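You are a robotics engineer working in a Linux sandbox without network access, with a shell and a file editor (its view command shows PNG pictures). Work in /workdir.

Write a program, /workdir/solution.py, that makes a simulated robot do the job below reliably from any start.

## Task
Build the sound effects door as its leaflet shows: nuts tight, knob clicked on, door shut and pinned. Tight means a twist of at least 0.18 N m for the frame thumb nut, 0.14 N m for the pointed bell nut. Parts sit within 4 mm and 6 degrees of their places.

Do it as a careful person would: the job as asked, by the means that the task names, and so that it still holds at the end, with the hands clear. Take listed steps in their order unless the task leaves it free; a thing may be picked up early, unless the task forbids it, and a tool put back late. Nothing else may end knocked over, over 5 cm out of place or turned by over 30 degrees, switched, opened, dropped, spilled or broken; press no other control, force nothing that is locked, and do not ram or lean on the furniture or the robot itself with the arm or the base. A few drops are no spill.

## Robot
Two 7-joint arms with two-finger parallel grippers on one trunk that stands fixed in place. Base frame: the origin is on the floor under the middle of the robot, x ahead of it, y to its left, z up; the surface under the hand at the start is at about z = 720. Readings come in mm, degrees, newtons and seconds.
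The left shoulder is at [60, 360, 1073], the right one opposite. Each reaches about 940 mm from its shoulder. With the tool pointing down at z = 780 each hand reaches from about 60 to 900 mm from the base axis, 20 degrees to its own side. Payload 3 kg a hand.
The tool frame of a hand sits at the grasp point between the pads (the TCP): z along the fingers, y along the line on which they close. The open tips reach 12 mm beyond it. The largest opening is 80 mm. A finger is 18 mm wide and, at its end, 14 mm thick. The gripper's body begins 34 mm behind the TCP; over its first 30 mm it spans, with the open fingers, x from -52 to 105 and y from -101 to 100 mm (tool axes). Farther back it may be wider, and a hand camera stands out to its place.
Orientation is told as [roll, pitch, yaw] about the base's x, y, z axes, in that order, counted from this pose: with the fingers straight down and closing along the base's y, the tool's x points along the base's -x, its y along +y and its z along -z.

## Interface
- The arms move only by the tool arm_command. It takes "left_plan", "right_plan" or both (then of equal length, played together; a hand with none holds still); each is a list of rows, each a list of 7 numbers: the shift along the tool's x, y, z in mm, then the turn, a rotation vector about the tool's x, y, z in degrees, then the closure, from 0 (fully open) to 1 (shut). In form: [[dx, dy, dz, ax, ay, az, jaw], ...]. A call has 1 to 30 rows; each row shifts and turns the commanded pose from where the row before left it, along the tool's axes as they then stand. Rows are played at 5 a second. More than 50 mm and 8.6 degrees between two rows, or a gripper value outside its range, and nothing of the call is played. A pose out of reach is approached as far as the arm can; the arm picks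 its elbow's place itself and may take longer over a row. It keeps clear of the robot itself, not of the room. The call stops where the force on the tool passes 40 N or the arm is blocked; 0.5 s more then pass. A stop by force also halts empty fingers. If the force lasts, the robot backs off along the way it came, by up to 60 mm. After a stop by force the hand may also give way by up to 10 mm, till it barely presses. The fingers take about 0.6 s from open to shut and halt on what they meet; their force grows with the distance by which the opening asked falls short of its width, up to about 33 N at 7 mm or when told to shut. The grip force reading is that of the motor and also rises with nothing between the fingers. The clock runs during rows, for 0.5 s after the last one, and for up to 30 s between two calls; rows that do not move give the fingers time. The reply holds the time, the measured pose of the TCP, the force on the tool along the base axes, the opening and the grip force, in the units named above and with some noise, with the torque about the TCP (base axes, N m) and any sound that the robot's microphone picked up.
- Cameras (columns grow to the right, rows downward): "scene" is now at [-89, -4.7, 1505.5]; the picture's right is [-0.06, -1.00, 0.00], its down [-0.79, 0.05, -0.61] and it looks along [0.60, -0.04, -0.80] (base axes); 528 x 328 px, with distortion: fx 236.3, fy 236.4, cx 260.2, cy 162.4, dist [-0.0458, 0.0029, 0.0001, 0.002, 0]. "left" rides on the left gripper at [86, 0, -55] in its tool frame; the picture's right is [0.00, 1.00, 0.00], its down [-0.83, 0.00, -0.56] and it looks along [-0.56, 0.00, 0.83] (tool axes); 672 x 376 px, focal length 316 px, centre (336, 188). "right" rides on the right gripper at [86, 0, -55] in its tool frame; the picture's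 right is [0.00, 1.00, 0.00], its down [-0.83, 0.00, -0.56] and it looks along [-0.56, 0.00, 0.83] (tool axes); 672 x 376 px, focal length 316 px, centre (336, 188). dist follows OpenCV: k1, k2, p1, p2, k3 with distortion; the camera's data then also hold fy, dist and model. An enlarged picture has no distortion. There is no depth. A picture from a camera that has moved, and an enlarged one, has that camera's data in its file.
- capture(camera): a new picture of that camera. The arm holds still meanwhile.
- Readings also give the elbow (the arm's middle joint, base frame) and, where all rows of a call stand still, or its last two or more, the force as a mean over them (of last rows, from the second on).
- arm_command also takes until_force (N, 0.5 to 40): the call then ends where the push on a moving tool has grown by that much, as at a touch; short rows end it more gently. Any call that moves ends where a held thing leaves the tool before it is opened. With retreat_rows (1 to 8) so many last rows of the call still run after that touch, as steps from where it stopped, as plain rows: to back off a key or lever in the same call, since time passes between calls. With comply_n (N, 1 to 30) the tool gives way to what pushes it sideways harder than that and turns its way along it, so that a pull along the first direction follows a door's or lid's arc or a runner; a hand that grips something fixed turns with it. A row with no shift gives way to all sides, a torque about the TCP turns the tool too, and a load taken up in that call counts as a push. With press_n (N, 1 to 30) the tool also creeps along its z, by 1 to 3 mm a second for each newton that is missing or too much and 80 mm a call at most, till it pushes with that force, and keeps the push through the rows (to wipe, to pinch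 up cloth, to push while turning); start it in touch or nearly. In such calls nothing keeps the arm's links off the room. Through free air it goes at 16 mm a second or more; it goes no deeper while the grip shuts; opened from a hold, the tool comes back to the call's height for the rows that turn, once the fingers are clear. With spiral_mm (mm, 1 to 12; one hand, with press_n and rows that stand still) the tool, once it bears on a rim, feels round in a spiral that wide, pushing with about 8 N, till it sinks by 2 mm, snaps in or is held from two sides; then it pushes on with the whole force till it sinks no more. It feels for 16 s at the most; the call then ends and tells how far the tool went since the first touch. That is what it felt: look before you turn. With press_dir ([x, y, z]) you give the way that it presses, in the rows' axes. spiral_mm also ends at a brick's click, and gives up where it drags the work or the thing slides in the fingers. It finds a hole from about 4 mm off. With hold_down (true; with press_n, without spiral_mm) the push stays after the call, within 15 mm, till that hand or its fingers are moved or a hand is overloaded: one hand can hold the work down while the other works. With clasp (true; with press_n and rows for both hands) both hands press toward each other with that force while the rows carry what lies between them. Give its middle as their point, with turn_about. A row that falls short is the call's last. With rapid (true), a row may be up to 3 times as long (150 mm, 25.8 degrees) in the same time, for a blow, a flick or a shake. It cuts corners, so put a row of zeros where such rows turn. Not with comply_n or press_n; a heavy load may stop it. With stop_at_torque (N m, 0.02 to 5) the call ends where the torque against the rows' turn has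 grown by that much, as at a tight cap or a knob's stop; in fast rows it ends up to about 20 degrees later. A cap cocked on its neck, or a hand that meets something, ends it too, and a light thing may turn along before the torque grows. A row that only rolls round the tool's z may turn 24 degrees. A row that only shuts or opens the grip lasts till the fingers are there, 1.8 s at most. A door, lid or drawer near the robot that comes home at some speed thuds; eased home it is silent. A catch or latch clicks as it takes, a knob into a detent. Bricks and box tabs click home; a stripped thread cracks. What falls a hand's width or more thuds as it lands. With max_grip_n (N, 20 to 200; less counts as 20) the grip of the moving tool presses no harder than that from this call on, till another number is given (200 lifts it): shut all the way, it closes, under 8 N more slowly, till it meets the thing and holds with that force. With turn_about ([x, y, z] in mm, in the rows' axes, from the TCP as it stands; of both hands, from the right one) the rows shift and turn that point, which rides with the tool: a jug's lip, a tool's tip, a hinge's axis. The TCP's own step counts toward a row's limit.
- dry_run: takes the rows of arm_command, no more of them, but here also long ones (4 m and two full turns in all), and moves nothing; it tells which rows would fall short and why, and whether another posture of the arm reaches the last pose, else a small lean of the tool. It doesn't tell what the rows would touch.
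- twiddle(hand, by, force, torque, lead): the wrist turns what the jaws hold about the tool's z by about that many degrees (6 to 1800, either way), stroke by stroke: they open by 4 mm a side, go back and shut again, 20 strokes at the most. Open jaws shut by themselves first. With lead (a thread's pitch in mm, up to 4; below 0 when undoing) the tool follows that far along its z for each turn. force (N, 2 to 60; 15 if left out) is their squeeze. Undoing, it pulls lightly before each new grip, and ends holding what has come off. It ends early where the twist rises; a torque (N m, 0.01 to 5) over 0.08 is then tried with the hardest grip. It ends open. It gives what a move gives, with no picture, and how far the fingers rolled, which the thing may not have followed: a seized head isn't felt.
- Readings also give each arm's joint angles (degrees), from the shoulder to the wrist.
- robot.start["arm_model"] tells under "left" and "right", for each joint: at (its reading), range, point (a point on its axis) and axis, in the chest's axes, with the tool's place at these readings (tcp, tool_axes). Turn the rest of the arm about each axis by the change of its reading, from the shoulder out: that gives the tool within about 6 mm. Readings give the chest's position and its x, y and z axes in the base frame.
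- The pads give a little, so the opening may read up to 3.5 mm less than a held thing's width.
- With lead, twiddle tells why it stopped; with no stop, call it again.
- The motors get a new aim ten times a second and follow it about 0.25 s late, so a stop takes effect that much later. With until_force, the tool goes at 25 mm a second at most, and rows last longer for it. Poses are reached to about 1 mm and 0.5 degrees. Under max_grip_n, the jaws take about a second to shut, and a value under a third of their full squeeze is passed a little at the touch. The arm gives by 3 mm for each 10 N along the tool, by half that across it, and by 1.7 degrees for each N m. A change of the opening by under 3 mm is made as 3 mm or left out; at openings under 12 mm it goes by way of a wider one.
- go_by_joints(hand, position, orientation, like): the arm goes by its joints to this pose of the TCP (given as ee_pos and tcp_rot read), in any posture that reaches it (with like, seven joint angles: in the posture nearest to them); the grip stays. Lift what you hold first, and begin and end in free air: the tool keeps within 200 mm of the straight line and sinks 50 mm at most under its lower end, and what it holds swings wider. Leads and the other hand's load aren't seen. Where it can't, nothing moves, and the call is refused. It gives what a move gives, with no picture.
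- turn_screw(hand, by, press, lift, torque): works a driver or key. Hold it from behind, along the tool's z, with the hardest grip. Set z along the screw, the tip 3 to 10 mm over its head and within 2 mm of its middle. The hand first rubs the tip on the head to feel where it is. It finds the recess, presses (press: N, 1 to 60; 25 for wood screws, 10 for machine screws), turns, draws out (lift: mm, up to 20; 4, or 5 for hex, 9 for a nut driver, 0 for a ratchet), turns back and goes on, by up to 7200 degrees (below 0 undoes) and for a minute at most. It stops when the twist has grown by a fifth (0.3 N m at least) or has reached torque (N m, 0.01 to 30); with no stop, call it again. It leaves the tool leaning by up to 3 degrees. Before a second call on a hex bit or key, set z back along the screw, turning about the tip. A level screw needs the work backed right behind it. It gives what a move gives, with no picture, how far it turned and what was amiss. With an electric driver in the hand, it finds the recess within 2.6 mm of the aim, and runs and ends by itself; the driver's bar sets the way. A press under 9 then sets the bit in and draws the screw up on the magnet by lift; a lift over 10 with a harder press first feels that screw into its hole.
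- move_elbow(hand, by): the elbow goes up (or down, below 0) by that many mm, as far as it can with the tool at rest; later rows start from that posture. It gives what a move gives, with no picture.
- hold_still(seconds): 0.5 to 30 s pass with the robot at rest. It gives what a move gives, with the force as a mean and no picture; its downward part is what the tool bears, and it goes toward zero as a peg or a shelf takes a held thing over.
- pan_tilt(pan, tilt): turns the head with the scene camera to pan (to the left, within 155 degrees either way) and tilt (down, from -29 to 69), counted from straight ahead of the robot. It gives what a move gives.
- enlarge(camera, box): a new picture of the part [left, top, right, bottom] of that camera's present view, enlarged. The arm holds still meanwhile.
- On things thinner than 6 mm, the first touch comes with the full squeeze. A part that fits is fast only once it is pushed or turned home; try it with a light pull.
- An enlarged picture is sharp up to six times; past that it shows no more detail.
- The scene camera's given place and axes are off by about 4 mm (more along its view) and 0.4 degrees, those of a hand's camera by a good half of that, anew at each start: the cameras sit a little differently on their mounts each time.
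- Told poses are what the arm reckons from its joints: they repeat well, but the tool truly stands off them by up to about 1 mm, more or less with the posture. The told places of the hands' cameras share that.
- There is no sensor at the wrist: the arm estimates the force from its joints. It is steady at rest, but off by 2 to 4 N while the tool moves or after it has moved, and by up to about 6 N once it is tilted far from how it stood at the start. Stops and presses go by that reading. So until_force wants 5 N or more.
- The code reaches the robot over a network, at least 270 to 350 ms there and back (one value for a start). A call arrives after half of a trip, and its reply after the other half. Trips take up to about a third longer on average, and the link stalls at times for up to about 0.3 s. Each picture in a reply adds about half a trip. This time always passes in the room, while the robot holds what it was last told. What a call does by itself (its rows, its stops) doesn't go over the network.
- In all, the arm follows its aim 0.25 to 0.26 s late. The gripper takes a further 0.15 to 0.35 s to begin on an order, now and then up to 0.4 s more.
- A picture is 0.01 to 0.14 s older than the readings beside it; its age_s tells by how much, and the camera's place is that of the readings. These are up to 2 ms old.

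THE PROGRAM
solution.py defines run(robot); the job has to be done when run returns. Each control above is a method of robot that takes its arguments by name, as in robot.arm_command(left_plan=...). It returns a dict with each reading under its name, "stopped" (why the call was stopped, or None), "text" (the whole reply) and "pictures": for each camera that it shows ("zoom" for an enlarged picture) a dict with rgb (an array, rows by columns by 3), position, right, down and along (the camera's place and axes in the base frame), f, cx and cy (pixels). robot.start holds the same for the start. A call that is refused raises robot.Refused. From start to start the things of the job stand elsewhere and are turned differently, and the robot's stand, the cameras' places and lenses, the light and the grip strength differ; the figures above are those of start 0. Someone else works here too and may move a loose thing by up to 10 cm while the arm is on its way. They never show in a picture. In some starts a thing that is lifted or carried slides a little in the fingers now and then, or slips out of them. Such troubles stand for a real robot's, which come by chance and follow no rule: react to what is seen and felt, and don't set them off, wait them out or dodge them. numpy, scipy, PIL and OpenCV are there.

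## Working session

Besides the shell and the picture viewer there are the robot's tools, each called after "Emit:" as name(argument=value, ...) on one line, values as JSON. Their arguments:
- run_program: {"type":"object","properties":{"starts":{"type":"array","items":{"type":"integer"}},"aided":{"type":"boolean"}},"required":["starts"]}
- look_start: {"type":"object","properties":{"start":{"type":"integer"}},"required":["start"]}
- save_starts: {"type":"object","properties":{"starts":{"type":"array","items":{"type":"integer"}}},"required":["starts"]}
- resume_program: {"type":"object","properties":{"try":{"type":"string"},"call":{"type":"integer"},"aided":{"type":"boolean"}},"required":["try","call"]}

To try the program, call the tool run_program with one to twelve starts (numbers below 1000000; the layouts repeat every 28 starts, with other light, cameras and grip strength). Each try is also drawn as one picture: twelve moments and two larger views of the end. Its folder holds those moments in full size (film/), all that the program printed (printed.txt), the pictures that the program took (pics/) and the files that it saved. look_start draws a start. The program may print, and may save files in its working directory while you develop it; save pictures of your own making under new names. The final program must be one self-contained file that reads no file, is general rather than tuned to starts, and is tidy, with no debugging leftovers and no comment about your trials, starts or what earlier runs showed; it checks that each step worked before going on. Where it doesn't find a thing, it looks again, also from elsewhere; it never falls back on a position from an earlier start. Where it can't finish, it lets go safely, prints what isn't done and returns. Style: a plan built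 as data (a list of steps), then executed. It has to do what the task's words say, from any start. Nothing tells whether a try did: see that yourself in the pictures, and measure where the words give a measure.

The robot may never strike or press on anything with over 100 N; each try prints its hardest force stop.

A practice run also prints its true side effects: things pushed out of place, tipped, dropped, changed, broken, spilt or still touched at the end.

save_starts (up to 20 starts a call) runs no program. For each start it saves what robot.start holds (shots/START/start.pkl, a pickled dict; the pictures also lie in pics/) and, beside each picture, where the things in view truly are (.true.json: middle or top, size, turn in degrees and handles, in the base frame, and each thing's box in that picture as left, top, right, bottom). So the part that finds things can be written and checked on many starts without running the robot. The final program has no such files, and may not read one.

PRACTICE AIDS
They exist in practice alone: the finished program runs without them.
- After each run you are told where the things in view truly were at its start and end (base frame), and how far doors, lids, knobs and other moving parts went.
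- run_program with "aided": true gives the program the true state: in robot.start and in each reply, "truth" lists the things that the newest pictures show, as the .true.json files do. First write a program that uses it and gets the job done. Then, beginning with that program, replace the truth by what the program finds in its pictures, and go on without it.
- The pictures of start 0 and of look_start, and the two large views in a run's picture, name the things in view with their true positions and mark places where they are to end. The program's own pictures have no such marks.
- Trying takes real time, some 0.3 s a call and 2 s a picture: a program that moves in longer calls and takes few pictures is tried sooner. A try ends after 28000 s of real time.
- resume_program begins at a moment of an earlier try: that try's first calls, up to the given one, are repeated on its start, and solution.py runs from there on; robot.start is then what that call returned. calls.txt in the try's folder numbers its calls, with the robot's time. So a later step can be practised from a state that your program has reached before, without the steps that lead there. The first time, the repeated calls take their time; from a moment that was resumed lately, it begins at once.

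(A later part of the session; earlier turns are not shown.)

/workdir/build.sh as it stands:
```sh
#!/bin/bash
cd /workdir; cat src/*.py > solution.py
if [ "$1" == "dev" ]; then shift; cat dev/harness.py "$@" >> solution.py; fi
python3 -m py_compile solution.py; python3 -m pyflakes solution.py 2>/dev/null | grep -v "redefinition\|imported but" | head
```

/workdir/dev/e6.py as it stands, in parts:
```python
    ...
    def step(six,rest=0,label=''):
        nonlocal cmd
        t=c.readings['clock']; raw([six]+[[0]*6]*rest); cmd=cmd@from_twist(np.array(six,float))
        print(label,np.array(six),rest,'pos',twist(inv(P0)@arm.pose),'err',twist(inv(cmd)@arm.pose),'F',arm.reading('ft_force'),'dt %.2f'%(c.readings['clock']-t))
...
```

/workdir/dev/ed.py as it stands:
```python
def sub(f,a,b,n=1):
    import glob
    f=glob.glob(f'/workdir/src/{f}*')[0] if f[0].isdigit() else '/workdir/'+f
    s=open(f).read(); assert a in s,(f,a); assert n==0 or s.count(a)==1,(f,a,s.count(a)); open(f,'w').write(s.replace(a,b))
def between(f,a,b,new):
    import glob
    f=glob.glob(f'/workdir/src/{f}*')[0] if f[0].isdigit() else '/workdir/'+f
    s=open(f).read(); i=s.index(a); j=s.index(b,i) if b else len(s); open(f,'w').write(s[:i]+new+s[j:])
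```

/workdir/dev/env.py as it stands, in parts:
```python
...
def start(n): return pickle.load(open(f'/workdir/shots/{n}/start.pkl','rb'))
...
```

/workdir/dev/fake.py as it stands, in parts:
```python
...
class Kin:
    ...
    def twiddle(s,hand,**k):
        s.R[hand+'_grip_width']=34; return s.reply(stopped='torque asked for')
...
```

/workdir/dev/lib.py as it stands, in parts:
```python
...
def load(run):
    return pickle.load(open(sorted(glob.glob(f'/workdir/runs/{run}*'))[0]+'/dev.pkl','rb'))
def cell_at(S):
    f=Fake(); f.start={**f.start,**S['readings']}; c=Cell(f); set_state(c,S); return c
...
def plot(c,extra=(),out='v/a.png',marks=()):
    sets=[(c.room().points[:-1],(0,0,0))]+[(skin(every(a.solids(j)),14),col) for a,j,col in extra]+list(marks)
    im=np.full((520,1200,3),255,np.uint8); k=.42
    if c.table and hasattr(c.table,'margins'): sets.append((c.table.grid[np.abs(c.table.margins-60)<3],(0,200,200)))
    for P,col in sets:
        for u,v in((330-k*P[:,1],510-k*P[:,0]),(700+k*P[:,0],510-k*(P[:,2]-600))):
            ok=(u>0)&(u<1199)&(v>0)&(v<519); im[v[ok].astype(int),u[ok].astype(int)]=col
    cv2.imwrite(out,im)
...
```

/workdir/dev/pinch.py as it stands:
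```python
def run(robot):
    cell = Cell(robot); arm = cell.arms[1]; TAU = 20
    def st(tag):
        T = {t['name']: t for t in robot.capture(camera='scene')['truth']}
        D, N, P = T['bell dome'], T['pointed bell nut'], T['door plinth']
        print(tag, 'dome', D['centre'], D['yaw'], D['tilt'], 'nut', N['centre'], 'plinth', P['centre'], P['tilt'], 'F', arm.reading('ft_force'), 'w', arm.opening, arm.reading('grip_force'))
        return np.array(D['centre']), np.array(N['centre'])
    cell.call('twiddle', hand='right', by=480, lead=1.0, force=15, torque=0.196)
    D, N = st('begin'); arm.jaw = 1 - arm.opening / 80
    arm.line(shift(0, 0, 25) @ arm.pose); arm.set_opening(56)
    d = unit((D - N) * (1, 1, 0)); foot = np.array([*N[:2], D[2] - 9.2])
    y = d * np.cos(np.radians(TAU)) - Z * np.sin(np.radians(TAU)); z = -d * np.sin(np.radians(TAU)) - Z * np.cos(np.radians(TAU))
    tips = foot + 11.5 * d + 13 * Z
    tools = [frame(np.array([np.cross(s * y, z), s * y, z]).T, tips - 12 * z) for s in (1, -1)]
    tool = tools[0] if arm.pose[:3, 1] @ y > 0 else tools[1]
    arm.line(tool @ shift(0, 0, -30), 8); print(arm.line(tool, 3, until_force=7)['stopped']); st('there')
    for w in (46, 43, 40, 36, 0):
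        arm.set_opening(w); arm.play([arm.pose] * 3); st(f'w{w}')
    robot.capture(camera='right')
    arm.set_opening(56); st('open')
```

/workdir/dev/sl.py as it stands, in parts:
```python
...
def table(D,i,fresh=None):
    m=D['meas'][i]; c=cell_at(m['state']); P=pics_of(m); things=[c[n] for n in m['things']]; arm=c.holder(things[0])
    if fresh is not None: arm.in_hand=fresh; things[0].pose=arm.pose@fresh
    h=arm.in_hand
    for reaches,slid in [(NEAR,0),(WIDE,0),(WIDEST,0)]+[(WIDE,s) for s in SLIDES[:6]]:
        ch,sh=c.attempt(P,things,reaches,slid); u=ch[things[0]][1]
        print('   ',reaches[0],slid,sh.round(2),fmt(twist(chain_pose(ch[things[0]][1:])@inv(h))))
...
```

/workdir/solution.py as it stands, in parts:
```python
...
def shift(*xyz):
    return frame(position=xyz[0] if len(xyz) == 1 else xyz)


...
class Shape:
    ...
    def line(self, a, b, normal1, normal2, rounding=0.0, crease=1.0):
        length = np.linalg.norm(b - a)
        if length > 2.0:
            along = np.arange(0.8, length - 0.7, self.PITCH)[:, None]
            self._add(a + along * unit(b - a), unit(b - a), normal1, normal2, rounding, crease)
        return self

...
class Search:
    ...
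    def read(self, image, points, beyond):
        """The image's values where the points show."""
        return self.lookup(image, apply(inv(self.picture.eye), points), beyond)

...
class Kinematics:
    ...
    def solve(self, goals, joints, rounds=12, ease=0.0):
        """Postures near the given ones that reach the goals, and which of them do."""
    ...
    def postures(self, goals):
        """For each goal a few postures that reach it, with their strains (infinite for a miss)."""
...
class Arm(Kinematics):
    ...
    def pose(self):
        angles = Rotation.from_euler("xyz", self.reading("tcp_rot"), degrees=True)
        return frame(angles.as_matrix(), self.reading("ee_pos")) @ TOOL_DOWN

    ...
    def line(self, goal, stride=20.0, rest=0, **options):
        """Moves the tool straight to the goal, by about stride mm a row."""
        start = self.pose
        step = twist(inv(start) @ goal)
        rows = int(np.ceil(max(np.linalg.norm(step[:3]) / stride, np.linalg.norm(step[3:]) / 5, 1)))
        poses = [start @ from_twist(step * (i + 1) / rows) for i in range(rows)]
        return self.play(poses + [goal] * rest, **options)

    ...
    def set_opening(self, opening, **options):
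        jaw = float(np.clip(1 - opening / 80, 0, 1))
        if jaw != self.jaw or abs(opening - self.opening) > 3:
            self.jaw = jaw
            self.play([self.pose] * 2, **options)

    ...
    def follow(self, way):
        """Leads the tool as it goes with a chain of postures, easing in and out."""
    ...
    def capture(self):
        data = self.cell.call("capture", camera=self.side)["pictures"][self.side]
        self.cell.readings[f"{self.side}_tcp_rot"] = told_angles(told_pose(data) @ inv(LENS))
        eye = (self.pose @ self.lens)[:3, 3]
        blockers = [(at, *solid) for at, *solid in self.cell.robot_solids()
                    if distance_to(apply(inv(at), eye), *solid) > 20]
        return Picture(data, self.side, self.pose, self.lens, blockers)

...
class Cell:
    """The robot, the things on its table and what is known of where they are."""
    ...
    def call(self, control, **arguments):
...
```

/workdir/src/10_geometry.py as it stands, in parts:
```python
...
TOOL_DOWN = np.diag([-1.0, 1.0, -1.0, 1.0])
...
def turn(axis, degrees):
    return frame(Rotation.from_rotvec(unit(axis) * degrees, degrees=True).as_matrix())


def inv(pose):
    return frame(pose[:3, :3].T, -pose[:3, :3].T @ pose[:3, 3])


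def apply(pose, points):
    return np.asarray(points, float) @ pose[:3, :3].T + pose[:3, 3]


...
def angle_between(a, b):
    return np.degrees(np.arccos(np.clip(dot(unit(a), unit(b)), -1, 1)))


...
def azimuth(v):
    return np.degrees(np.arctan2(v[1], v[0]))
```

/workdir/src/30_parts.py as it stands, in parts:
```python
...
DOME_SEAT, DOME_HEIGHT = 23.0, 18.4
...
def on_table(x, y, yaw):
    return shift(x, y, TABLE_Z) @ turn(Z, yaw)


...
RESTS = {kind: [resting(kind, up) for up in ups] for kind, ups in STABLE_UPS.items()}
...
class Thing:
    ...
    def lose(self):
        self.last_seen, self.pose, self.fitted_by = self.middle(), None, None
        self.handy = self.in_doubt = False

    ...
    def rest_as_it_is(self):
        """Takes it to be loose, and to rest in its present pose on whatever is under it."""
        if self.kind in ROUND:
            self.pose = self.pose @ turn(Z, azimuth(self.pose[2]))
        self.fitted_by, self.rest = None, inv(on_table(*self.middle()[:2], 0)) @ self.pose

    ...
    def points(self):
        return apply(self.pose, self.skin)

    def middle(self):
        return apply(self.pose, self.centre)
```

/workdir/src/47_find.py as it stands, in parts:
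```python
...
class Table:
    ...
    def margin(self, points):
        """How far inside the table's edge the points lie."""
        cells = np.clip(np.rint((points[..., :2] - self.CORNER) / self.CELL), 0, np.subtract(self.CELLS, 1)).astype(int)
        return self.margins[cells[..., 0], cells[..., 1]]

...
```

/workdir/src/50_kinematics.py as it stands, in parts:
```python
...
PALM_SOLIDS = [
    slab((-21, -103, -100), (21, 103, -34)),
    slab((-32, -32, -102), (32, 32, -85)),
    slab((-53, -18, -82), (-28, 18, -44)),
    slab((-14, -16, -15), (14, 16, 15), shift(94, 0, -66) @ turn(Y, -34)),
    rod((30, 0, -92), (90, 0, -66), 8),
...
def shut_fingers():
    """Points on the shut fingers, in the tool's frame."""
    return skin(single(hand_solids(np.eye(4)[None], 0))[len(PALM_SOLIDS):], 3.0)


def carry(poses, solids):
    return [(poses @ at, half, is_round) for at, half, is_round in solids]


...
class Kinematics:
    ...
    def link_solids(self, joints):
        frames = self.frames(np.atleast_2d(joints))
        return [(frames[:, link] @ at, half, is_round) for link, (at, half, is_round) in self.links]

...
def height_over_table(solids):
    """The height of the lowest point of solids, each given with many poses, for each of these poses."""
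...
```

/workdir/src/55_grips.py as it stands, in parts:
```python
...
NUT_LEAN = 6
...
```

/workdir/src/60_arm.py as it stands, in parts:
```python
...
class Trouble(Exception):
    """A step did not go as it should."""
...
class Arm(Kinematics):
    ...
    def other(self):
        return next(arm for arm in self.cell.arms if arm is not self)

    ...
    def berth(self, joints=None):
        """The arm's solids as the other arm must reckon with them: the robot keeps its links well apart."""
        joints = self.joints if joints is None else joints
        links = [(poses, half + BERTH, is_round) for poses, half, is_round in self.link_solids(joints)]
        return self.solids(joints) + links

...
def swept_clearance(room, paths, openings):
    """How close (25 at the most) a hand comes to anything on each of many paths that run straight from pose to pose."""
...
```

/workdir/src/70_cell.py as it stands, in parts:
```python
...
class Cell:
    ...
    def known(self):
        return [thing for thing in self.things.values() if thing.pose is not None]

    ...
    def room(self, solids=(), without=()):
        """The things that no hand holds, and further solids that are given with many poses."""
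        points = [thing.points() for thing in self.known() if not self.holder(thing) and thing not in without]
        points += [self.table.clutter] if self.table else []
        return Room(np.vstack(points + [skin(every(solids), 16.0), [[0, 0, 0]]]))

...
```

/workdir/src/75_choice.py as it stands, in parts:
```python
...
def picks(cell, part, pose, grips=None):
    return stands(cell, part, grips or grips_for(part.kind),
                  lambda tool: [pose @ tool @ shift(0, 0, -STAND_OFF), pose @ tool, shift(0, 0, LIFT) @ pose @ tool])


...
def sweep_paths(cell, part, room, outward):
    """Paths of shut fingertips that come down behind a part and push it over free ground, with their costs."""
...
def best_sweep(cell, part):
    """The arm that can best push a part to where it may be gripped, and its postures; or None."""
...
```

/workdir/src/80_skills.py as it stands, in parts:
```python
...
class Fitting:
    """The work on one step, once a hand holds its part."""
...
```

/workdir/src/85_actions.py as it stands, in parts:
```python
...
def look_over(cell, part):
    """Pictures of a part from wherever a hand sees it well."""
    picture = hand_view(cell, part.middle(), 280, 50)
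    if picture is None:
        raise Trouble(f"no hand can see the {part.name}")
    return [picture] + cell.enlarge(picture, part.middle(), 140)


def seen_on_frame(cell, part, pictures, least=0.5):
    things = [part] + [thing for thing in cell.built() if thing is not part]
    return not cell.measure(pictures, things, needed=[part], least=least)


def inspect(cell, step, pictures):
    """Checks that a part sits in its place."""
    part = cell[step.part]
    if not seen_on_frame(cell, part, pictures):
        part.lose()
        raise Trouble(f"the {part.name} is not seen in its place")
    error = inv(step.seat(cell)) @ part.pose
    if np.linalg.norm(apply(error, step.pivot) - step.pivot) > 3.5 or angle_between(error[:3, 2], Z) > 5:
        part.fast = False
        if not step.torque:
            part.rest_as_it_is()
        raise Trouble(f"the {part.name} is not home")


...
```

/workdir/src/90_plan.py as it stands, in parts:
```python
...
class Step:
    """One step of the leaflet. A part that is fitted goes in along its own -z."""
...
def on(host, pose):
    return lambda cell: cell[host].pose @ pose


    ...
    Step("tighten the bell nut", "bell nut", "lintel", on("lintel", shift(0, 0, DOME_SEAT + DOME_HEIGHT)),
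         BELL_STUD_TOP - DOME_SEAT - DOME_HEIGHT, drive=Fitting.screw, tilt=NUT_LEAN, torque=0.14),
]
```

Emit:
resume_program(try="040_start175", call=510, aided=true)

```text
start 175: the program ran to its end; ended at 1654 s after 25 calls; force stops 0; side effects: none; picture: runs/064_start175/film.png
truly, at the start (base frame, mm): door plinth middle [610.0, 106.0, 740.0], turned -129.0 degrees; hinge post middle [712.0, 230.0, 741.0], turned -130.0 degrees; latch post middle [424.0, -43.0, 745.0], turned -139.0 degrees; small door middle [597.0, -156.0, 806.0], turned -118.0 degrees; lintel middle [481.0, -17.0, 746.0], turned -43.0 degrees; bell dome middle [837.0, 286.0, 729.0], turned -133.0 degrees; locking pin middle [719.0, -22.0, 727.0], turned -37.0 degrees; china door knob middle [527.0, 229.0, 733.0], turned 59.0 degrees; frame thumb nut middle [823.0, 102.0, 727.0], turned -120.0 degrees; frame thumb nut middle [443.0, 155.0, 727.0], turned -54.0 degrees; pointed bell nut middle [710.0, -91.0, 731.0], turned -38.0 degrees; slotted door rest middle [608.0, -160.0, 732.0], turned -118.0 degrees; door leaflet middle [897.0, -136.0, 853.0], turned -130.0 degrees; pin block middle [788.0, 46.0, 735.0], turned -135.0 degrees
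truly, at the end (base frame, mm): door plinth middle [610.0, 106.0, 740.0], turned -129.0 degrees; hinge post middle [661.0, 154.0, 842.0], turned -129.0 degrees; latch post middle [573.0, 52.0, 842.0], turned -129.0 degrees; small door middle [606.0, 107.0, 842.0], turned -130.0 degrees; lintel middle [622.0, 96.0, 952.0], turned 51.0 degrees; bell dome middle [623.0, 97.0, 957.0], turned -172.0 degrees; locking pin middle [559.0, 63.0, 859.0], turned 53.0 degrees; china door knob middle [580.0, 92.0, 821.0], turned 50.0 degrees; frame thumb nut middle [579.0, 42.0, 951.0], turned -88.0 degrees; frame thumb nut middle [666.0, 150.0, 951.0], turned -7.0 degrees; pointed bell nut middle [622.0, 96.0, 980.0], turned -77.0 degrees; pin block middle [788.0, 46.0, 735.0], turned -135.0 degrees; slotted door rest middle [608.0, -160.0, 732.0], turned -118.0 degrees; door leaflet middle [897.0, -136.0, 853.0], turned -130.0 degrees
begin dome [622.0, 98.0, 957.0] -172.0 0 nut [621.0, 97.0, 980.0] plinth [610.0, 106.0, 740.0] 0 F [-0.4  1.2  0.1] w 33.0 0.2
right hand out of reach, approached as far as the arm can
there dome [622.0, 98.0, 957.0] -172.0 0 nut [621.0, 97.0, 980.0] plinth [610.0, 106.0, 740.0] 0 F [-0.2 -1.1  1.9] w 56.1 0.1
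w46 dome [622.0, 98.0, 957.0] -172.0 0 nut [621.0, 97.0, 980.0] plinth [610.0, 106.0, 740.0] 0 F [ 0.2 -1.7  1.3] w 46.2 0.0
w43 dome [622.0, 98.0, 957.0] -172.0 0 nut [621.0, 97.0, 980.0] plinth [610.0, 106.0, 740.0] 0 F [ 0.2 -1.8  1.3] w 43.2 0.1
w40 dome [622.0, 98.0, 957.0] -172.0 0 nut [621.0, 97.0, 980.0] plinth [610.0, 106.0, 740.0] 0 F [ 0.2 -1.8  1.3] w 40.3 0.0
w36 dome [622.0, 98.0, 957.0] -172.0 0 nut [622.0, 97.0, 980.0] plinth [610.0, 106.0, 740.0] 0 F [ 0.5 -2.3  3.5] w 36.3 0.5
w0 dome [626.0, 100.0, 959.0] -172.0 1 nut [625.0, 99.0, 981.0] plinth [610.0, 106.0, 741.0] 0 F [-5.9 -6.9  9. ] w 19.1 25.6
open dome [623.0, 97.0, 957.0] -172.0 0 nut [622.0, 96.0, 980.0] plinth [610.0, 106.0, 740.0] 0 F [-0.7  0.   2.9] w 55.4 0.1
```

```bash
cd /workdir && ./build.sh && python3 - <<'E'
s=open('dev/pinch.py').read()
s=s.replace("""    cell = Cell(robot); arm = cell.arms[1]; TAU = 20
""","""    first = robot.twiddle(hand='right', by=480, lead=1.0, force=15, torque=0.196)
    robot.start = {**pickle.load(open('/workdir/shots/0/start.pkl', 'rb')), **robot.start, **first} if 0 else robot.start
    cell = Cell(robot); cell.readings.update(first); arm = cell.arms[1]; TAU = 20
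""").replace("    cell.call('twiddle', hand='right', by=480, lead=1.0, force=15, torque=0.196)\n","")
s=s.replace("""    tool = tools[0] if arm.pose[:3, 1] @ y > 0 else tools[1]
    arm.line(tool @ shift(0, 0, -30), 8);""","""    arm.line(shift(0, 0, 40) @ arm.pose)
    best = []
    for a in cell.arms:
        J, S = a.postures(np.array([t @ shift(0, 0, -40) for t in tools])); print(a.side, S.min(axis=1))
        best += [(S[i].min(), a, J[i, S[i].argmin()], tools[i]) for i in range(2)]
    _, a, J, tool = min(best, key=lambda b: b[0])
    if a is not arm:
        arm.follow(np.array([arm.joints, arm.solve((shift(0, -100, 60) @ arm.pose)[None], [arm.joints], 20)[0][0], arm.parked])); arm = a; arm.set_opening(56)
    up = arm.solve((shift(0, 0, 60) @ arm.tool(J))[None], [J], 20)[0][0]
    arm.follow(np.array([arm.joints, up, J]))
    arm.line(tool @ shift(0, 0, -30), 8);""").replace("robot.capture(camera='right')","arm.cell.call('capture', camera=arm.side)")
open('dev/pinch.py','w').write(s)
E
cat dev/pinch.py >> solution.py
```

```text
(no output)
```

Emit:
resume_program(try="040_start175", call=510, aided=true)

```text
start 175: the program ran to its end; ended at 1688 s after 30 calls; force stops 0; side effects: none; picture: runs/065_start175/film.png
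truly, at the start (base frame, mm): door plinth middle [610.0, 106.0, 740.0], turned -129.0 degrees; hinge post middle [712.0, 230.0, 741.0], turned -130.0 degrees; latch post middle [424.0, -43.0, 745.0], turned -139.0 degrees; small door middle [597.0, -156.0, 806.0], turned -118.0 degrees; lintel middle [481.0, -17.0, 746.0], turned -43.0 degrees; bell dome middle [837.0, 286.0, 729.0], turned -133.0 degrees; locking pin middle [719.0, -22.0, 727.0], turned -37.0 degrees; china door knob middle [527.0, 229.0, 733.0], turned 59.0 degrees; frame thumb nut middle [823.0, 102.0, 727.0], turned -120.0 degrees; frame thumb nut middle [443.0, 155.0, 727.0], turned -54.0 degrees; pointed bell nut middle [710.0, -91.0, 731.0], turned -38.0 degrees; slotted door rest middle [608.0, -160.0, 732.0], turned -118.0 degrees; door leaflet middle [897.0, -136.0, 853.0], turned -130.0 degrees; pin block middle [788.0, 46.0, 735.0], turned -135.0 degrees
truly, at the end (base frame, mm): door plinth middle [610.0, 106.0, 740.0], turned -129.0 degrees; hinge post middle [662.0, 154.0, 842.0], turned -129.0 degrees; latch post middle [573.0, 52.0, 842.0], turned -129.0 degrees; small door middle [607.0, 106.0, 842.0], turned -129.0 degrees; lintel middle [623.0, 96.0, 952.0], turned 51.0 degrees; bell dome middle [628.0, 99.0, 957.0], turned 177.0 degrees; locking pin middle [560.0, 62.0, 860.0], turned 55.0 degrees; china door knob middle [580.0, 91.0, 822.0], turned 48.0 degrees; frame thumb nut middle [580.0, 41.0, 951.0], turned -88.0 degrees; frame thumb nut middle [667.0, 149.0, 951.0], turned -7.0 degrees; pointed bell nut middle [623.0, 96.0, 980.0], turned -73.0 degrees; pin block middle [788.0, 46.0, 735.0], turned -135.0 degrees; slotted door rest middle [608.0, -160.0, 732.0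], turned -118.0 degrees; door leaflet middle [897.0, -136.0, 853.0], turned -130.0 degrees; yellow jumper plug middle [962.0, 254.0, 727.0], turned -135.0 degrees
begin dome [626.0, 100.0, 957.0] 177.0 1 nut [621.0, 97.0, 980.0] plinth [610.0, 106.0, 740.0] 0 F [ 0.4 -1.6  1.3] w 33.0 0.2
left [0.04510725        inf]
right [inf inf]
None
there dome [627.0, 100.0, 957.0] 177.0 0 nut [622.0, 97.0, 980.0] plinth [610.0, 106.0, 740.0] 0 F [-0.3  1.5  1.8] w 56.1 0.1
w46 dome [628.0, 99.0, 957.0] 177.0 0 nut [624.0, 96.0, 980.0] plinth [610.0, 106.0, 740.0] 0 F [-3.7 -1.7  4.5] w 48.2 5.6
w43 dome [628.0, 99.0, 957.0] 177.0 0 nut [624.0, 97.0, 980.0] plinth [610.0, 106.0, 740.0] 0 F [-2.9 -1.3  4.4] w 47.5 12.6
w40 dome [629.0, 100.0, 957.0] 177.0 1 nut [625.0, 97.0, 980.0] plinth [610.0, 106.0, 740.0] 0 F [-3.  -0.9  5.6] w 46.9 24.6
w36 dome [629.0, 100.0, 958.0] 177.0 1 nut [625.0, 97.0, 980.0] plinth [610.0, 106.0, 740.0] 0 F [-2.7 -0.6  5.9] w 46.9 24.5
w0 dome [629.0, 100.0, 958.0] 177.0 1 nut [625.0, 97.0, 980.0] plinth [610.0, 106.0, 740.0] 0 F [-2.7 -0.5  5.7] w 46.9 25.1
open dome [628.0, 99.0, 957.0] 177.0 1 nut [623.0, 96.0, 980.0] plinth [610.0, 106.0, 740.0] 0 F [-1.2 -0.4 -0.3] w 56.1 0.1
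```

```bash
cd /workdir && python3 - <<'E'
exec(open('/workdir/dev/ed.py').read())
sub('85','''def inspect(cell, step, pictures):
    """Checks that a part sits in its place."""
    part = cell[step.part]
    if not seen_on_frame(cell, part, pictures):
        part.lose()
        raise Trouble(f"the {part.name} is not seen in its place")
    error = inv(step.seat(cell)) @ part.pose
    if np.linalg.norm(apply(error, step.pivot) - step.pivot) > 3.5 or angle_between(error[:3, 2], Z) > 5:
        part.fast = False
        if not step.torque:
            part.rest_as_it_is()
        raise Trouble(f"the {part.name} is not home")
''','''def is_home(cell, step):
    error = inv(step.seat(cell)) @ cell[step.part].pose
    return np.linalg.norm(apply(error, step.pivot) - step.pivot) < 3.5 and angle_between(error[:3, 2], Z) < 5


def inspect(cell, step, pictures):
    """Checks that a part sits in its place."""
    part = cell[step.part]
    if not seen_on_frame(cell, part, pictures):
        part.lose()
        raise Trouble(f"the {part.name} is not seen in its place")
    if not is_home(cell, step):
        part.fast = False
        if not step.torque:
            part.rest_as_it_is()
        raise Trouble(f"the {part.name} is not home")


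def check_again(cell, step):
    """Checks that the later work has left a part in its place."""
    part = cell[step.part]
    part.fitted_by = step
    if not seen_on_frame(cell, part, look_over(cell, part)) or not is_home(cell, step):
        raise Trouble(f"the {part.name} has not stayed in its place")
''')
sub('90','''drive=Fitting.screw, tilt=NUT_LEAN, torque=0.14),
''','''drive=Fitting.screw, tilt=NUT_LEAN, torque=0.14),
    Step("have the dome centred under its nut", "dome", "lintel", on("lintel", shift(0, 0, DOME_SEAT)), drive=None,
         action=check_again, play=(4, 4, 1.5, 2, 2, 0.01)),
''')
E
./build.sh dev; cat runs/040_start164/printed.txt | cut -c1-200; cat dev/env.py; cat src/77_survey.py | sed -n 95,291p
```

```text
Trouble with the step 'pin the door': the left hand has not got the pin.
Trouble with the step 'hang the door': the right arm was stopped: right hand out of reach, approached as far as the arm can.
Trouble with the step 'hang the door': the right arm was stopped: right hand out of reach, approached as far as the arm can.
Trouble with the step 'pin the door': the left arm was stopped: stopped in row 15 (left hand): the held thing left the tool; the commanded pose is now the measured one.
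Trouble with the step 'pin the door': no hand reaches the pin.
Trouble with the step 'pin the door': no hand reaches the pin.
Trouble with the step 'pin the door': no hand reaches the pin.
Trouble with the step 'pin the door': no hand reaches the pin.
Trouble with the step 'pin the door': no hand reaches the pin.
Trouble with the step 'pin the door': no hand reaches the pin.
Trouble with the step 'pin the door': no hand reaches the pin.
Stopping: the step 'pin the door' is given up.
Not done: pin the door; lay the lintel on the posts; tighten a thumb nut on the hinge post; tighten a thumb nut on the latch post; put the dome on; tighten the bell nut.
import sys,glob,pickle,time; sys.path.append('/workdir')
for _f in sorted(glob.glob('/workdir/src/*.py')): exec(compile(open(_f).read(),_f,'exec'))
np.set_printoptions(precision=2,suppress=True,linewidth=170)
from pk import sheet
_s=open('/workdir/dev/dims.py').read(); exec(_s[_s.index('def overlay'):])
def start(n): return pickle.load(open(f'/workdir/shots/{n}/start.pkl','rb'))
exec(open('/workdir/dev/harness.py').read())
def repic(d):
    p=Picture.__new__(Picture); p.__dict__.update(d); p._smooth={}; return p
def shot_things(s):
    import truthtab; return truthtab.things(s)


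def examine(cell, thing, pose):
    """The score, pose and rest from two close looks at a thing that seems to be about there, however it lies."""
    pictures, searches, guesses = [], [], []
    for _ in range(2):
        with supposing(cell):
            thing.pose, middle = pose, apply(pose, thing.centre)
            picture = hand_view(cell, middle, 190 + thing.size / 2, 65, [search.picture for search in searches])
        if picture is None:
            break
        searches.append(Search(picture, cell.table))
        found = sightings(cell, searches[-1], thing, fallen_rests(thing), middle, 45 + thing.size / 5, LEAN)
        guesses += [case for case in distinct(found, thing) if case[0] > FAINT][:8]
        if not guesses:
            return NOT_FOUND
        pose = best_first(guesses)[0][1]
        pictures += [picture] + (cell.enlarge(picture, apply(pose, thing.centre), 80) if thing.kind in ROUND else [])
    cases = [weigh(cell, thing, pose, rest, pictures, searches) for _, pose, rest in guesses]
    if all(score < SURE for score, _, _ in cases):
        cases += [weigh(cell, thing, pose, None, pictures, searches) for _, pose, _ in guesses]
    return max(cases, key=lambda case: case[0] * np.sqrt(detail(thing, case[1], pictures)), default=NOT_FOUND)


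def detail(thing, pose, pictures):
    """How many edges a thing would show. More are better proof: an overturned nut shows all of an upright one's."""
    count = 0
    for eye in (picture.eye[:3, 3] for picture in pictures):
        points, _, weights = thing.shape.contour(apply(inv(pose), eye))
        count += weights[~hidden(apply(pose, points), eye, thing.shape.placed(pose))].sum()
    return count


def distinct(sighted, thing):
    """The sightings that are not much like a better one."""
    kept = []
    for case in sighted[:-1]:
        points = apply(case[1], [thing.centre, thing.centre + 30 * Z])
        if not any(rest is case[2] and np.abs(apply(pose, [thing.centre, thing.centre + 30 * Z]) - points).max() < 6
                   for _, pose, rest in kept):
            kept.append(case)
    return kept


def locate(cell, thing, near, fallen):
    """Finds a thing that is not where it was thought to be, beginning near a place.

    The longer nothing better is found, the weaker a sighting will do.
    """
    rests, lean, least, check = (fallen_rests(thing), LEAN, FAINT, examine) if fallen else (
        [LAID_OUT[thing.kind]], 0, LIKELY, confirm)
    tried, best = [np.full(3, np.inf)], NOT_FOUND
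    for count, (picture, middle, radius) in enumerate(views(cell, near * (1, 1, 0) + TABLE_Z * Z)):
        found = sightings(cell, Search(picture, cell.table), thing, rests, middle, radius, lean) if picture else []
        enough, most = max(0.76 - 0.03 * count, LIKELY + 0.05), len(tried) + 2
        for pose in (pose for score, pose, _ in found if score > least):
            place = apply(pose, thing.centre)
            if best[0] < enough and len(tried) < most and np.linalg.norm(tried - place, axis=1).min() > 30:
                tried.append(place)
                best = best_first([best, check(cell, thing, pose)])[0]
        if best[0] >= enough:
            relocate(cell, thing, *best[1:])
            return cell.table.clear_round(thing.points())
    raise Trouble(f"the {thing.name} is not found")


def follow_moves(cell, search):
    """Follows the loose things that the head now sees in another place than before."""
    for thing in cell.loose():
        if thing.name in LARGE[1:] + SMALL + ("pin block",):
            found = sightings(cell, search, thing, [thing.rest], thing.middle(), 130)
            unmoved = [score for score, pose, _ in found[:-1]
                       if np.linalg.norm(apply(pose, thing.centre) - thing.middle()) < 8]
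            if found[0][0] > max(unmoved + [CONFIRMED]) + 0.12:
                relocate(cell, thing, *found[0][1:])


def look_again(cell):
    """Lets the head find the frame and the loose things that have moved, and returns its search."""
    overview, plinth = cell.overview(), cell["plinth"]
    if cell.measure([overview], cell.built(), needed=[plinth]):
        locate(cell, plinth, plinth.middle(), fallen=False)
        overview = cell.overview()
    search = Search(overview, cell.table)
    follow_moves(cell, search)
    return search


def mount_from_fingers(pictures):
    """The share of the open fingers' edges that the best fit finds, and how the camera sits according to it."""
    guesses, cases = itertools.product(range(-6, 7, 2), range(-6, 7, 2), range(-12, 13, 3)), []
    for guess in sorted(guesses, key=lambda guess: np.linalg.norm(np.divide(guess, MOUNT_ERROR[:3]))):
        mount = Unknown(np.eye(4), MOUNT_ERROR, shift(guess))
        views = [(picture, [LENS, mount], [], []) for picture in pictures]
        cases.append((fit(views, [(open_fingers(), [np.eye(4)])], reaches=(2.5, 1.2, 0.7))[0], mount))
        if cases[-1][0] > 0.96:
            break
    return best_first(cases)[0]


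def calibrate(cell, arm):
    """Finds how a hand's camera sits on its mount, from the hand's fingers and two views of the plinth."""
    plinth, pictures = cell["plinth"], []
    arm.other.park()
    arm.set_opening(80)
    for _ in range(2):
        eyes = [aim(plinth.pose[:3, 3], side, 60, 260) for side in range(0, 360, 30)]
        costs = [sum(8 * max(eye[:2, 2] @ earlier.eye[:2, 2], 0) for earlier in pictures) + CHANCE.uniform(0, 0.5)
                 for eye in eyes]
        posture, _ = viewpoint(cell, arm, eyes, costs, arm.other.berth())
        if posture is None:
            raise Trouble(f"the {arm.side} hand cannot see the plinth")
        arm.travel(posture)
        pictures.append(arm.capture())
    fingers = [closer for side in (46, -46) for closer in cell.enlarge(pictures[-1], apply(arm.pose, (0, side, 3)), 30)]
    finger_share, mount = mount_from_fingers(fingers)
    item = plinth.shape, cell.chain(plinth, {}, arm.side)
    shots = [(picture, [picture.stance, Unknown(np.eye(4), np.divide(STANCE_ERROR, 2)), LENS]) for picture in pictures]
    plinth_share, = fit([(picture, eye + [mount.pose], picture.blockers, []) for picture, eye in shots], [item],
                        reaches=(8, 4, 2))
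    if finger_share < SURE or plinth_share < CONFIRMED:
        raise Trouble(f"the {arm.side} camera's view does not agree with its place")
    of_plinth = [(picture, eye + [mount], picture.blockers, [item]) for picture, eye in shots]
    of_fingers = [(picture, [LENS, mount], [], [(open_fingers(), [np.eye(4)])]) for picture in fingers]
    fit(of_plinth + of_fingers, [], reaches=(2, 1.2, 0.7))
    arm.lens, plinth.pose = LENS @ mount.pose, chain_pose(item[1])


def trim_scene_camera(cell, picture, plinth_spread):
    """Finds how the scene camera sits on its mount, and measures the things on the table anew."""
    things, error = cell.loose(), Unknown(np.eye(4), SCENE_ERROR, picture.lens)
    spreads = [plinth_spread if thing is cell["plinth"] else 12 for thing in things]
    chains = [[Unknown(thing.spot(), (spread, spread, 0.3, 0.1, 0.1, spread / 4)), thing.rest]
              for thing, spread in zip(things, spreads)]
    items = [(thing.shape, chain) for thing, chain in zip(things, chains)]
    fit([(picture, [picture.stance, error], picture.blockers, [])], items, reaches=(8, 4, 2, 1.2))
    for thing, chain in zip(things, chains):
        thing.pose = chain_pose(chain)
    cell.scene_lens = picture.lens = error.pose
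    picture.eye = picture.stance @ picture.lens


def survey(cell):
    """Finds everything that the head sees, and returns the parts that a hand should look at."""
    search = Search(cell.overview())
    cell.table, doubtful = Table(search), []
    for thing in cell.known():
        thing.lose()
    for name in LARGE + ("leaflet", "pin block") + SMALL:
        thing, plinth = cell[name], cell["plinth"].pose
        middle = search.middle if plinth is None else plinth[:3, 3]
        score, thing.pose, _ = sightings(cell, search, thing, [thing.rest], middle, 480)[0]
        if name in SMALL or name in LARGE and score < SURE:
            doubtful.append(thing)
        if score < LIKELY - 0.05:
            thing.pose = None
        elif name in LARGE:
            trim_scene_camera(cell, search.picture, 12)
        if name == "lintel" and cell["door"].pose is not None:
            cell["door rest"].pose = cell["door"].spot()
    return doubtful


def make_sure_of(cell, thing):
    """Looks closely at a thing that the head has seen, and searches for it if it is not there."""
    score, thing.pose, _ = NOT_FOUND if thing.pose is None else confirm(cell, thing, thing.pose)
    if score < CONFIRMED:
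        thing.pose = None
        locate(cell, thing, 600 * heading(cell.pan), fallen=False)
    relocate(cell, thing, thing.pose, thing.rest)


def align_scene_camera(cell):
    """Makes the head see the plinth where the hands have measured it."""
    picture, plinth = cell.overview(), cell["plinth"]
    score, seen, _ = sightings(cell, Search(picture, cell.table), plinth, [plinth.rest], plinth.middle(), 40)[0]
    if score < LIKELY:
        raise Trouble("the head does not see the plinth where the hands did")
    amend = shift((plinth.middle() - apply(seen, plinth.centre)) * (1, 1, 0))
    for thing in cell.loose():
        if thing is not plinth:
            thing.pose = amend @ thing.pose
    picture.lens = inv(picture.stance) @ amend @ picture.eye
    trim_scene_camera(cell, picture, 0.5)


def find_kit(cell):
    """Finds all parts, and how the three cameras sit."""
    doubtful, plinth = survey(cell), cell["plinth"]
    make_sure_of(cell, plinth)
    for arm in sorted(cell.arms, key=lambda arm: np.linalg.norm(arm.pose[:3, 3] - plinth.pose[:3, 3])):
        calibrate(cell, arm)
    align_scene_camera(cell)
    for thing in doubtful:
        if thing is not plinth:
            make_sure_of(cell, thing)
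    cell.table.note_clutter(look_again(cell), [solid for thing in cell.known() for solid in thing.solids()])
```

View /workdir/runs/040_start164/film.png

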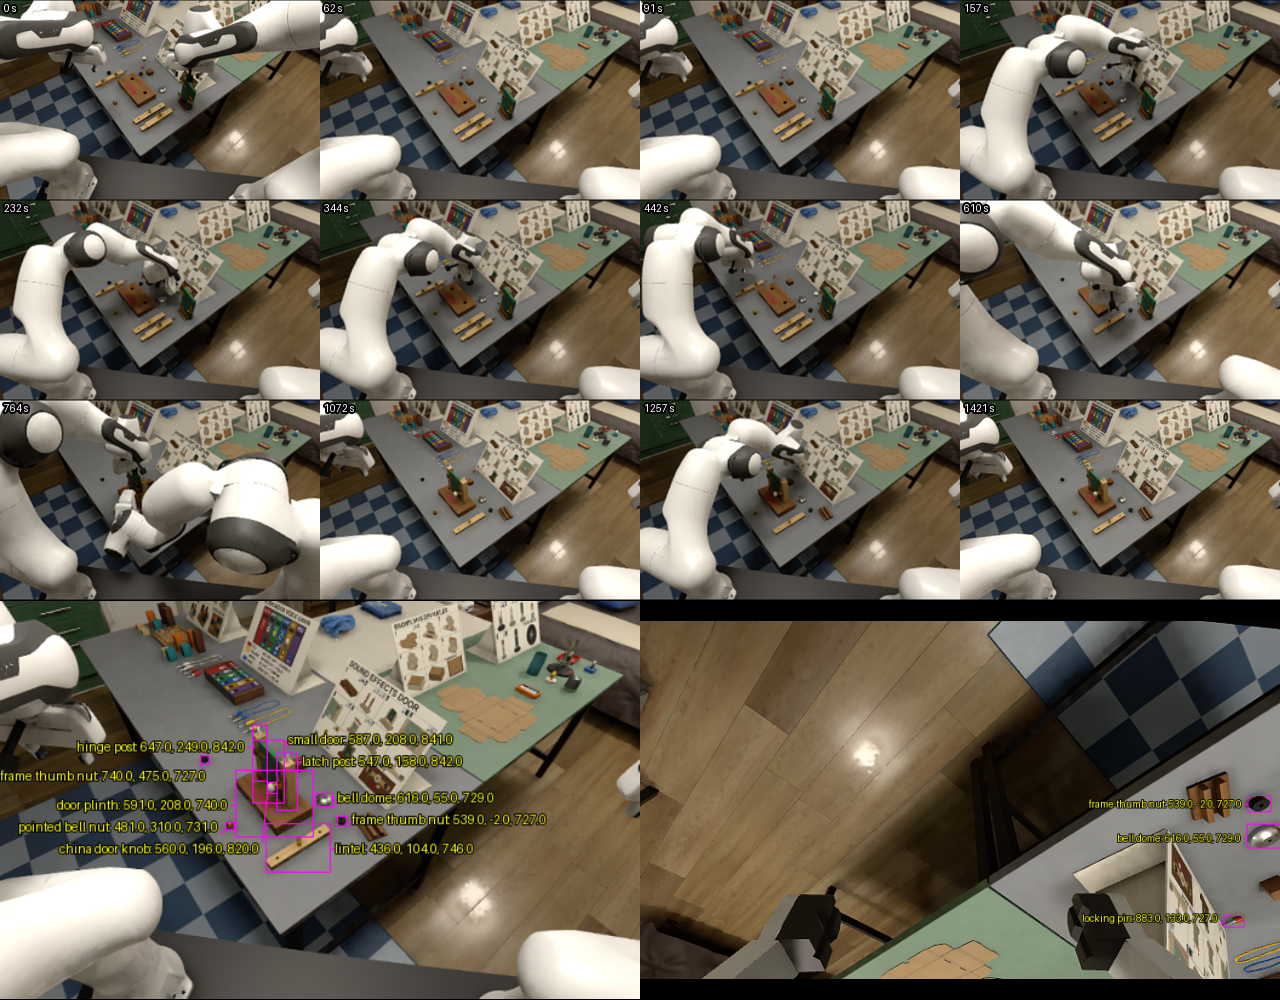

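```bash
cd /workdir && cat > dev/far.py <<'E'
exec(open('/workdir/dev/lib.py').read())
import os
if not os.path.exists('dev/S24.pkl'):
    D=load('029_start24'); print([k for k in D['states'] if k.startswith('fit')]); pickle.dump(D['states']['fit pin'],open('dev/S24.pkl','wb'))
S=pickle.load(open('dev/S24.pkl','rb')); c=cell_at(S)
for t in c.known(): print(t.name,t.middle().round(),end='; ')
pin=c['pin']; pin.rest=RESTS['pin'][0]; pin.pose=on_table(883,133,-133+90)@pin.rest
L=c['leaflet']; print('\npin in leaflet',apply(inv(L.pose),pin.middle()), 'axis',(inv(L.pose)@pin.pose)[:3,2])
for a in c.arms: print(a.side,np.linalg.norm(pin.middle()-a.shoulder))
t0=time.time(); P=picks(c,pin,pin.pose); print('picks',[(s.arm.side,round(s.grip.tilt),round(s.cost,1)) for s in P],time.time()-t0)
t0=time.time(); print('sweep',best_sweep(c,pin) is not None,time.time()-t0)
plot(c,marks=[(pin.points(),Rd)])
E
OMP_NUM_THREADS=1 python3 dev/far.py; sed -n 125,197p src/50_kinematics.py
```

```text
['fit hinge post', 'fit latch post', 'fit door', 'fit knob', 'fit pin', 'fit lintel', 'fit first nut', 'fit second nut', 'fit dome', 'fit bell nut']
plinth [591. 208. 741.]; hinge post [649. 246. 834.]; latch post [553. 151. 838.]; door [596. 204. 841.]; lintel [437. 105. 733.]; bell nut [480. 311. 731.]; dome [617.  57. 729.]; knob [557. 198. 820.]; pin [396.  -5. 727.]; door rest [531. -88. 729.]; pin block [752. 153. 735.]; leaflet [835. -87. 846.]; first nut [641. -25. 728.]; second nut [541.   1. 728.]; 
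pin in leaflet [-171.05 -127.01    5.95] axis [ 0.13 -0.99 -0.  ]
left 916.330535945878
right 1018.2702195913638
picks [] 0.20804286003112793
sweep False 0.4132874011993408

    def link_solids(self, joints):
        frames = self.frames(np.atleast_2d(joints))
        return [(frames[:, link] @ at, half, is_round) for link, (at, half, is_round) in self.links]

    def solve(self, goals, joints, rounds=12, ease=0.0):
        """Postures near the given ones that reach the goals, and which of them do."""
        joints = np.array(joints, float)
        for done in range(rounds + 1):
            frames = self.frames(joints)
            tool, axes = frames[:, 7], frames[:, :7, :3, 2]
            spin = Rotation.from_matrix(goals[:, :3, :3] @ tool[:, :3, :3].transpose(0, 2, 1))
            miss = np.c_[(goals[:, :3, 3] - tool[:, :3, 3]) / 300, spin.as_rotvec()]
            if done == rounds:
                return joints, np.linalg.norm(miss, axis=1) < 0.003
            slopes = np.concatenate([np.cross(axes, tool[:, None, :3, 3] - frames[:, :7, :3, 3]) / 300, axes], axis=2)
            inverse = slopes @ np.linalg.inv(slopes.transpose(0, 2, 1) @ slopes + 5e-4 * np.eye(6))
            wish = np.radians(self.relief(joints)) * ease * (done < rounds - 6)
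            step = wish + (inverse @ (miss - dot(slopes.transpose(0, 2, 1), wish[:, None]))[..., None])[..., 0]
            step *= np.minimum(1, 0.4 / np.maximum(np.abs(step).max(axis=1, keepdims=True), 1e-9))
            joints = np.clip(joints + np.degrees(step), self.low + 2, self.high - 2)

    def relief(self, joints):
        """The change of each joint that would ease the posture."""
        pushed = np.maximum(self.low + 30 - joints, 0) - np.maximum(joints - self.high + 30, 0)
        return (EASY_POSTURE - joints) * np.array([0.2, 0.1, 0.6, 0, 0.25, 0, 0]) + pushed

    def strain(self, joints):
        """Near 0 for an easy posture; above 1 close to a joint's end or to full stretch."""
        room = np.minimum(joints - self.low, self.high - joints)
        room[..., 3] = np.minimum(room[..., 3], -joints[..., 3] - 27)
        cramped = (np.maximum(30 - room, 0) / 20) ** 3
        twisted = (joints - EASY_POSTURE) / np.array([200, 200, 100, 1e4, 220, 300, 500])
        return cramped.sum(axis=-1) + (twisted ** 2).sum(axis=-1)

    def postures(self, goals):
        """For each goal a few postures that reach it, with their strains (infinite for a miss)."""
        spins = (-150, -50, 50, 150)
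        seeds = np.tile(EASY_POSTURE, (len(goals), len(spins), 1))
        seeds[..., 0] = azimuth((goals[:, :3, 3] - 200 * goals[:, :3, 2] - self.shoulder).T)[:, None]
        seeds[..., 6] = np.clip(spins, self.low[6] + 10, self.high[6] - 10)
        joints, reached = self.solve(np.repeat(goals, len(spins), axis=0), seeds.reshape(-1, 7), 36, 0.5)
        strain = np.where(reached, self.strain(joints), np.inf)
        return joints.reshape(seeds.shape), strain.reshape(seeds.shape[:2])


def height_over_table(solids):
    """The height of the lowest point of solids, each given with many poses, for each of these poses."""
    heights = []
    for poses, half, is_round in solids:
        up = np.abs(poses[:, 2, :3])
        below = np.hypot(up[:, 0], up[:, 1]) * half[0] + up[:, 2] * half[2] if is_round else up @ half
        heights.append(poses[:, 2, 3] - below - TABLE_Z)
    return np.min(heights, axis=0)


class Room:
    """What an arm must keep clear of: the table and points on all things."""

    def __init__(self, points):
        self.points, self.tree = points, cKDTree(points)

    def clearance(self, solids, enough=30.0, table=True):
        """The least distance from solids, each given with many poses, for each of these poses."""
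        least = np.minimum(height_over_table(solids) if table else np.inf, np.full(len(solids[0][0]), float(enough)))
        for poses, half, is_round in solids:
            span = np.linalg.norm(half[1:] if is_round else half)
            nearest = self.tree.query(poses[:, :3, 3], distance_upper_bound=span + enough)[0]
            for i in np.flatnonzero((nearest - span < least) & (least > -5)):
                near = self.points[self.tree.query_ball_point(poses[i, :3, 3], span + max(least[i], 0) + 1e-3)]
                local = (near - poses[i, :3, 3]) @ poses[i, :3, :3]
                least[i] = distance_to(local, half, is_round).min(initial=least[i])
        return least
```

```bash
cd /workdir && cat >> dev/far.py <<'E'
arm=c.arms[0]; room=c.room(arm.other.berth(arm.other.parked),without=[pin]); out=azimuth(pin.middle()-arm.shoulder)
F=list(sweep_paths(c,pin,room,out)); paths=np.array([p for p,_ in F]); print(len(F),'out',out,'margin',c.table.margin(pin.middle()))
push=np.round([azimuth((p[2]-p[1])[:3,3]) for p in paths]); 
J,St=arm.postures(paths[:,1]); s1=St.min(axis=1); J,St=arm.postures(paths[:,2]); s2=St.min(axis=1)
cl=swept_clearance(room,paths,np.zeros(len(paths)))
for a in np.unique(push):
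    k=push==a; print(a,k.sum(),'reach',(np.maximum(s1,s2)[k]<4).sum(),'clear',(cl[k]>1.5).sum(),'both',((np.maximum(s1,s2)<4)&(cl>1.5))[k].sum())
E
OMP_NUM_THREADS=1 python3 dev/far.py | tail -14
```

```text
plinth [591. 208. 741.]; hinge post [649. 246. 834.]; latch post [553. 151. 838.]; door [596. 204. 841.]; lintel [437. 105. 733.]; bell nut [480. 311. 731.]; dome [617.  57. 729.]; knob [557. 198. 820.]; pin [396.  -5. 727.]; door rest [531. -88. 729.]; pin block [752. 153. 735.]; leaflet [835. -87. 846.]; first nut [641. -25. 728.]; second nut [541.   1. 728.]; 
pin in leaflet [-171.05 -127.01    5.95] axis [ 0.13 -0.99 -0.  ]
left 916.330535945878
right 1018.2702195913638
picks [] 0.24055719375610352
sweep False 0.4744257926940918
245 out -15.242410495882755 margin 310.54333
-179.0 35 reach 0 clear 0 both 0
-149.0 35 reach 2 clear 8 both 0
31.0 35 reach 1 clear 9 both 0
61.0 35 reach 5 clear 9 both 1
91.0 35 reach 4 clear 0 both 0
121.0 35 reach 0 clear 0 both 0
151.0 35 reach 0 clear 0 both 0
```

View /workdir/v/a.png

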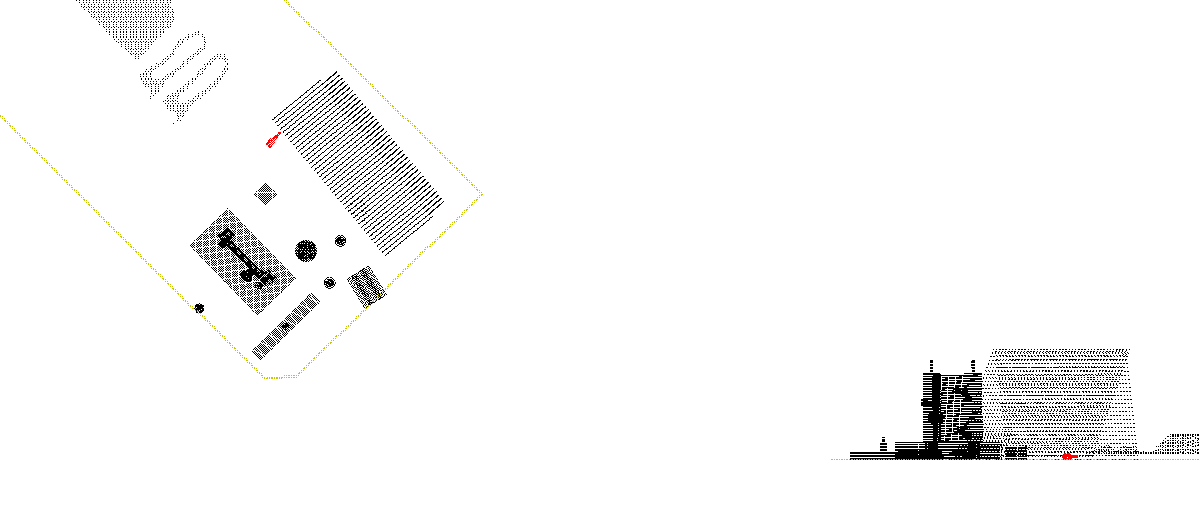

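```bash
cd /workdir && cat > dev/far2.py <<'E'
exec(open('/workdir/dev/lib.py').read())
S=pickle.load(open('dev/S24.pkl','rb')); c=cell_at(S); pin=c['pin']; pin.rest=RESTS['pin'][0]; pin.pose=on_table(883,133,-43)@pin.rest
arm=c.arms[0]; room=c.room(arm.other.berth(arm.other.parked),without=[pin]); out=azimuth(pin.middle()-arm.shoulder)
# which leans reach the spot with the hand clear of the table
print('tilt x aside: least strain over rolls (table-clear)')
for tilt in (30,40,50,55,60,65,70,75):
    row=[]
    for aside in (-40,-28,-15,0,15,28,40):
        T=[turn(Z,out+aside)@turn(Y,-tilt)@TOOL_DOWN@turn(Z,r) for r in (0,180)]
        T=np.array([shift(*pin.middle()[:2],724-apply(t,shut_fingers())[:,2].min())@t for t in T])
        J,St=arm.postures(T); h=height_over_table(carry(T,PALM_SOLIDS)); b=St.min(axis=1); i=np.argmin(np.where(h>2,b,np.inf)); hl=height_over_table(arm.link_solids(J[i,St[i].argmin()]))[0]
        row.append('%4.1f/%3.0f/%3.0f'%(min(b[i],99),h[i],hl))
    print(tilt,*row)
E
OMP_NUM_THREADS=1 python3 dev/far2.py
```

```text
tilt x aside: least strain over rolls (table-clear)
30  1.0/ 10/116  0.4/ 10/111  0.2/ 10/105  0.2/ 10/100  0.2/ 10/ 78  0.4/ 10/ 72  1.1/ 10/ 73
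40  0.7/ 18/102  1.6/ 18/ 96  1.2/ 18/ 69  0.4/ 18/ 63  0.3/ 18/ 33  0.3/ 18/ 36  0.5/ 18/ 43
50  0.5/  6/ 89  0.5/  6/ 87  0.7/  6/ 77  0.5/  6/ 13  0.6/  6/ -5  0.5/  6/ 20  0.5/  6/ 26
55  0.6/-35/ 76  0.6/-35/ 76  1.0/-35/ 76  0.8/-35/  6  1.1/-35/-30  0.9/-35/ 12  0.9/-35/ 18
60  0.6/-46/ 64  0.7/-46/ 66  1.2/-46/ 66  1.6/-46/ -9  2.2/-46/-52  2.0/-46/ -4  2.1/-46/ 13
65  0.7/-56/ 50  0.7/-56/ 50  1.1/-56/ 50  3.0/-56/-28 99.0/-56/-48 99.0/-56/ 34 99.0/-56/ 11
70  0.9/-67/ 34  0.8/-67/ 34  0.9/-67/ 34 99.0/-67/-45 99.0/-67/ -3 99.0/-67/ 18 99.0/-67/  6
75  1.1/-76/ 17  0.9/-76/ 17  0.9/-76/ 17 99.0/-76/242 99.0/-76/-12 99.0/-76/  0 99.0/-76/  0
```

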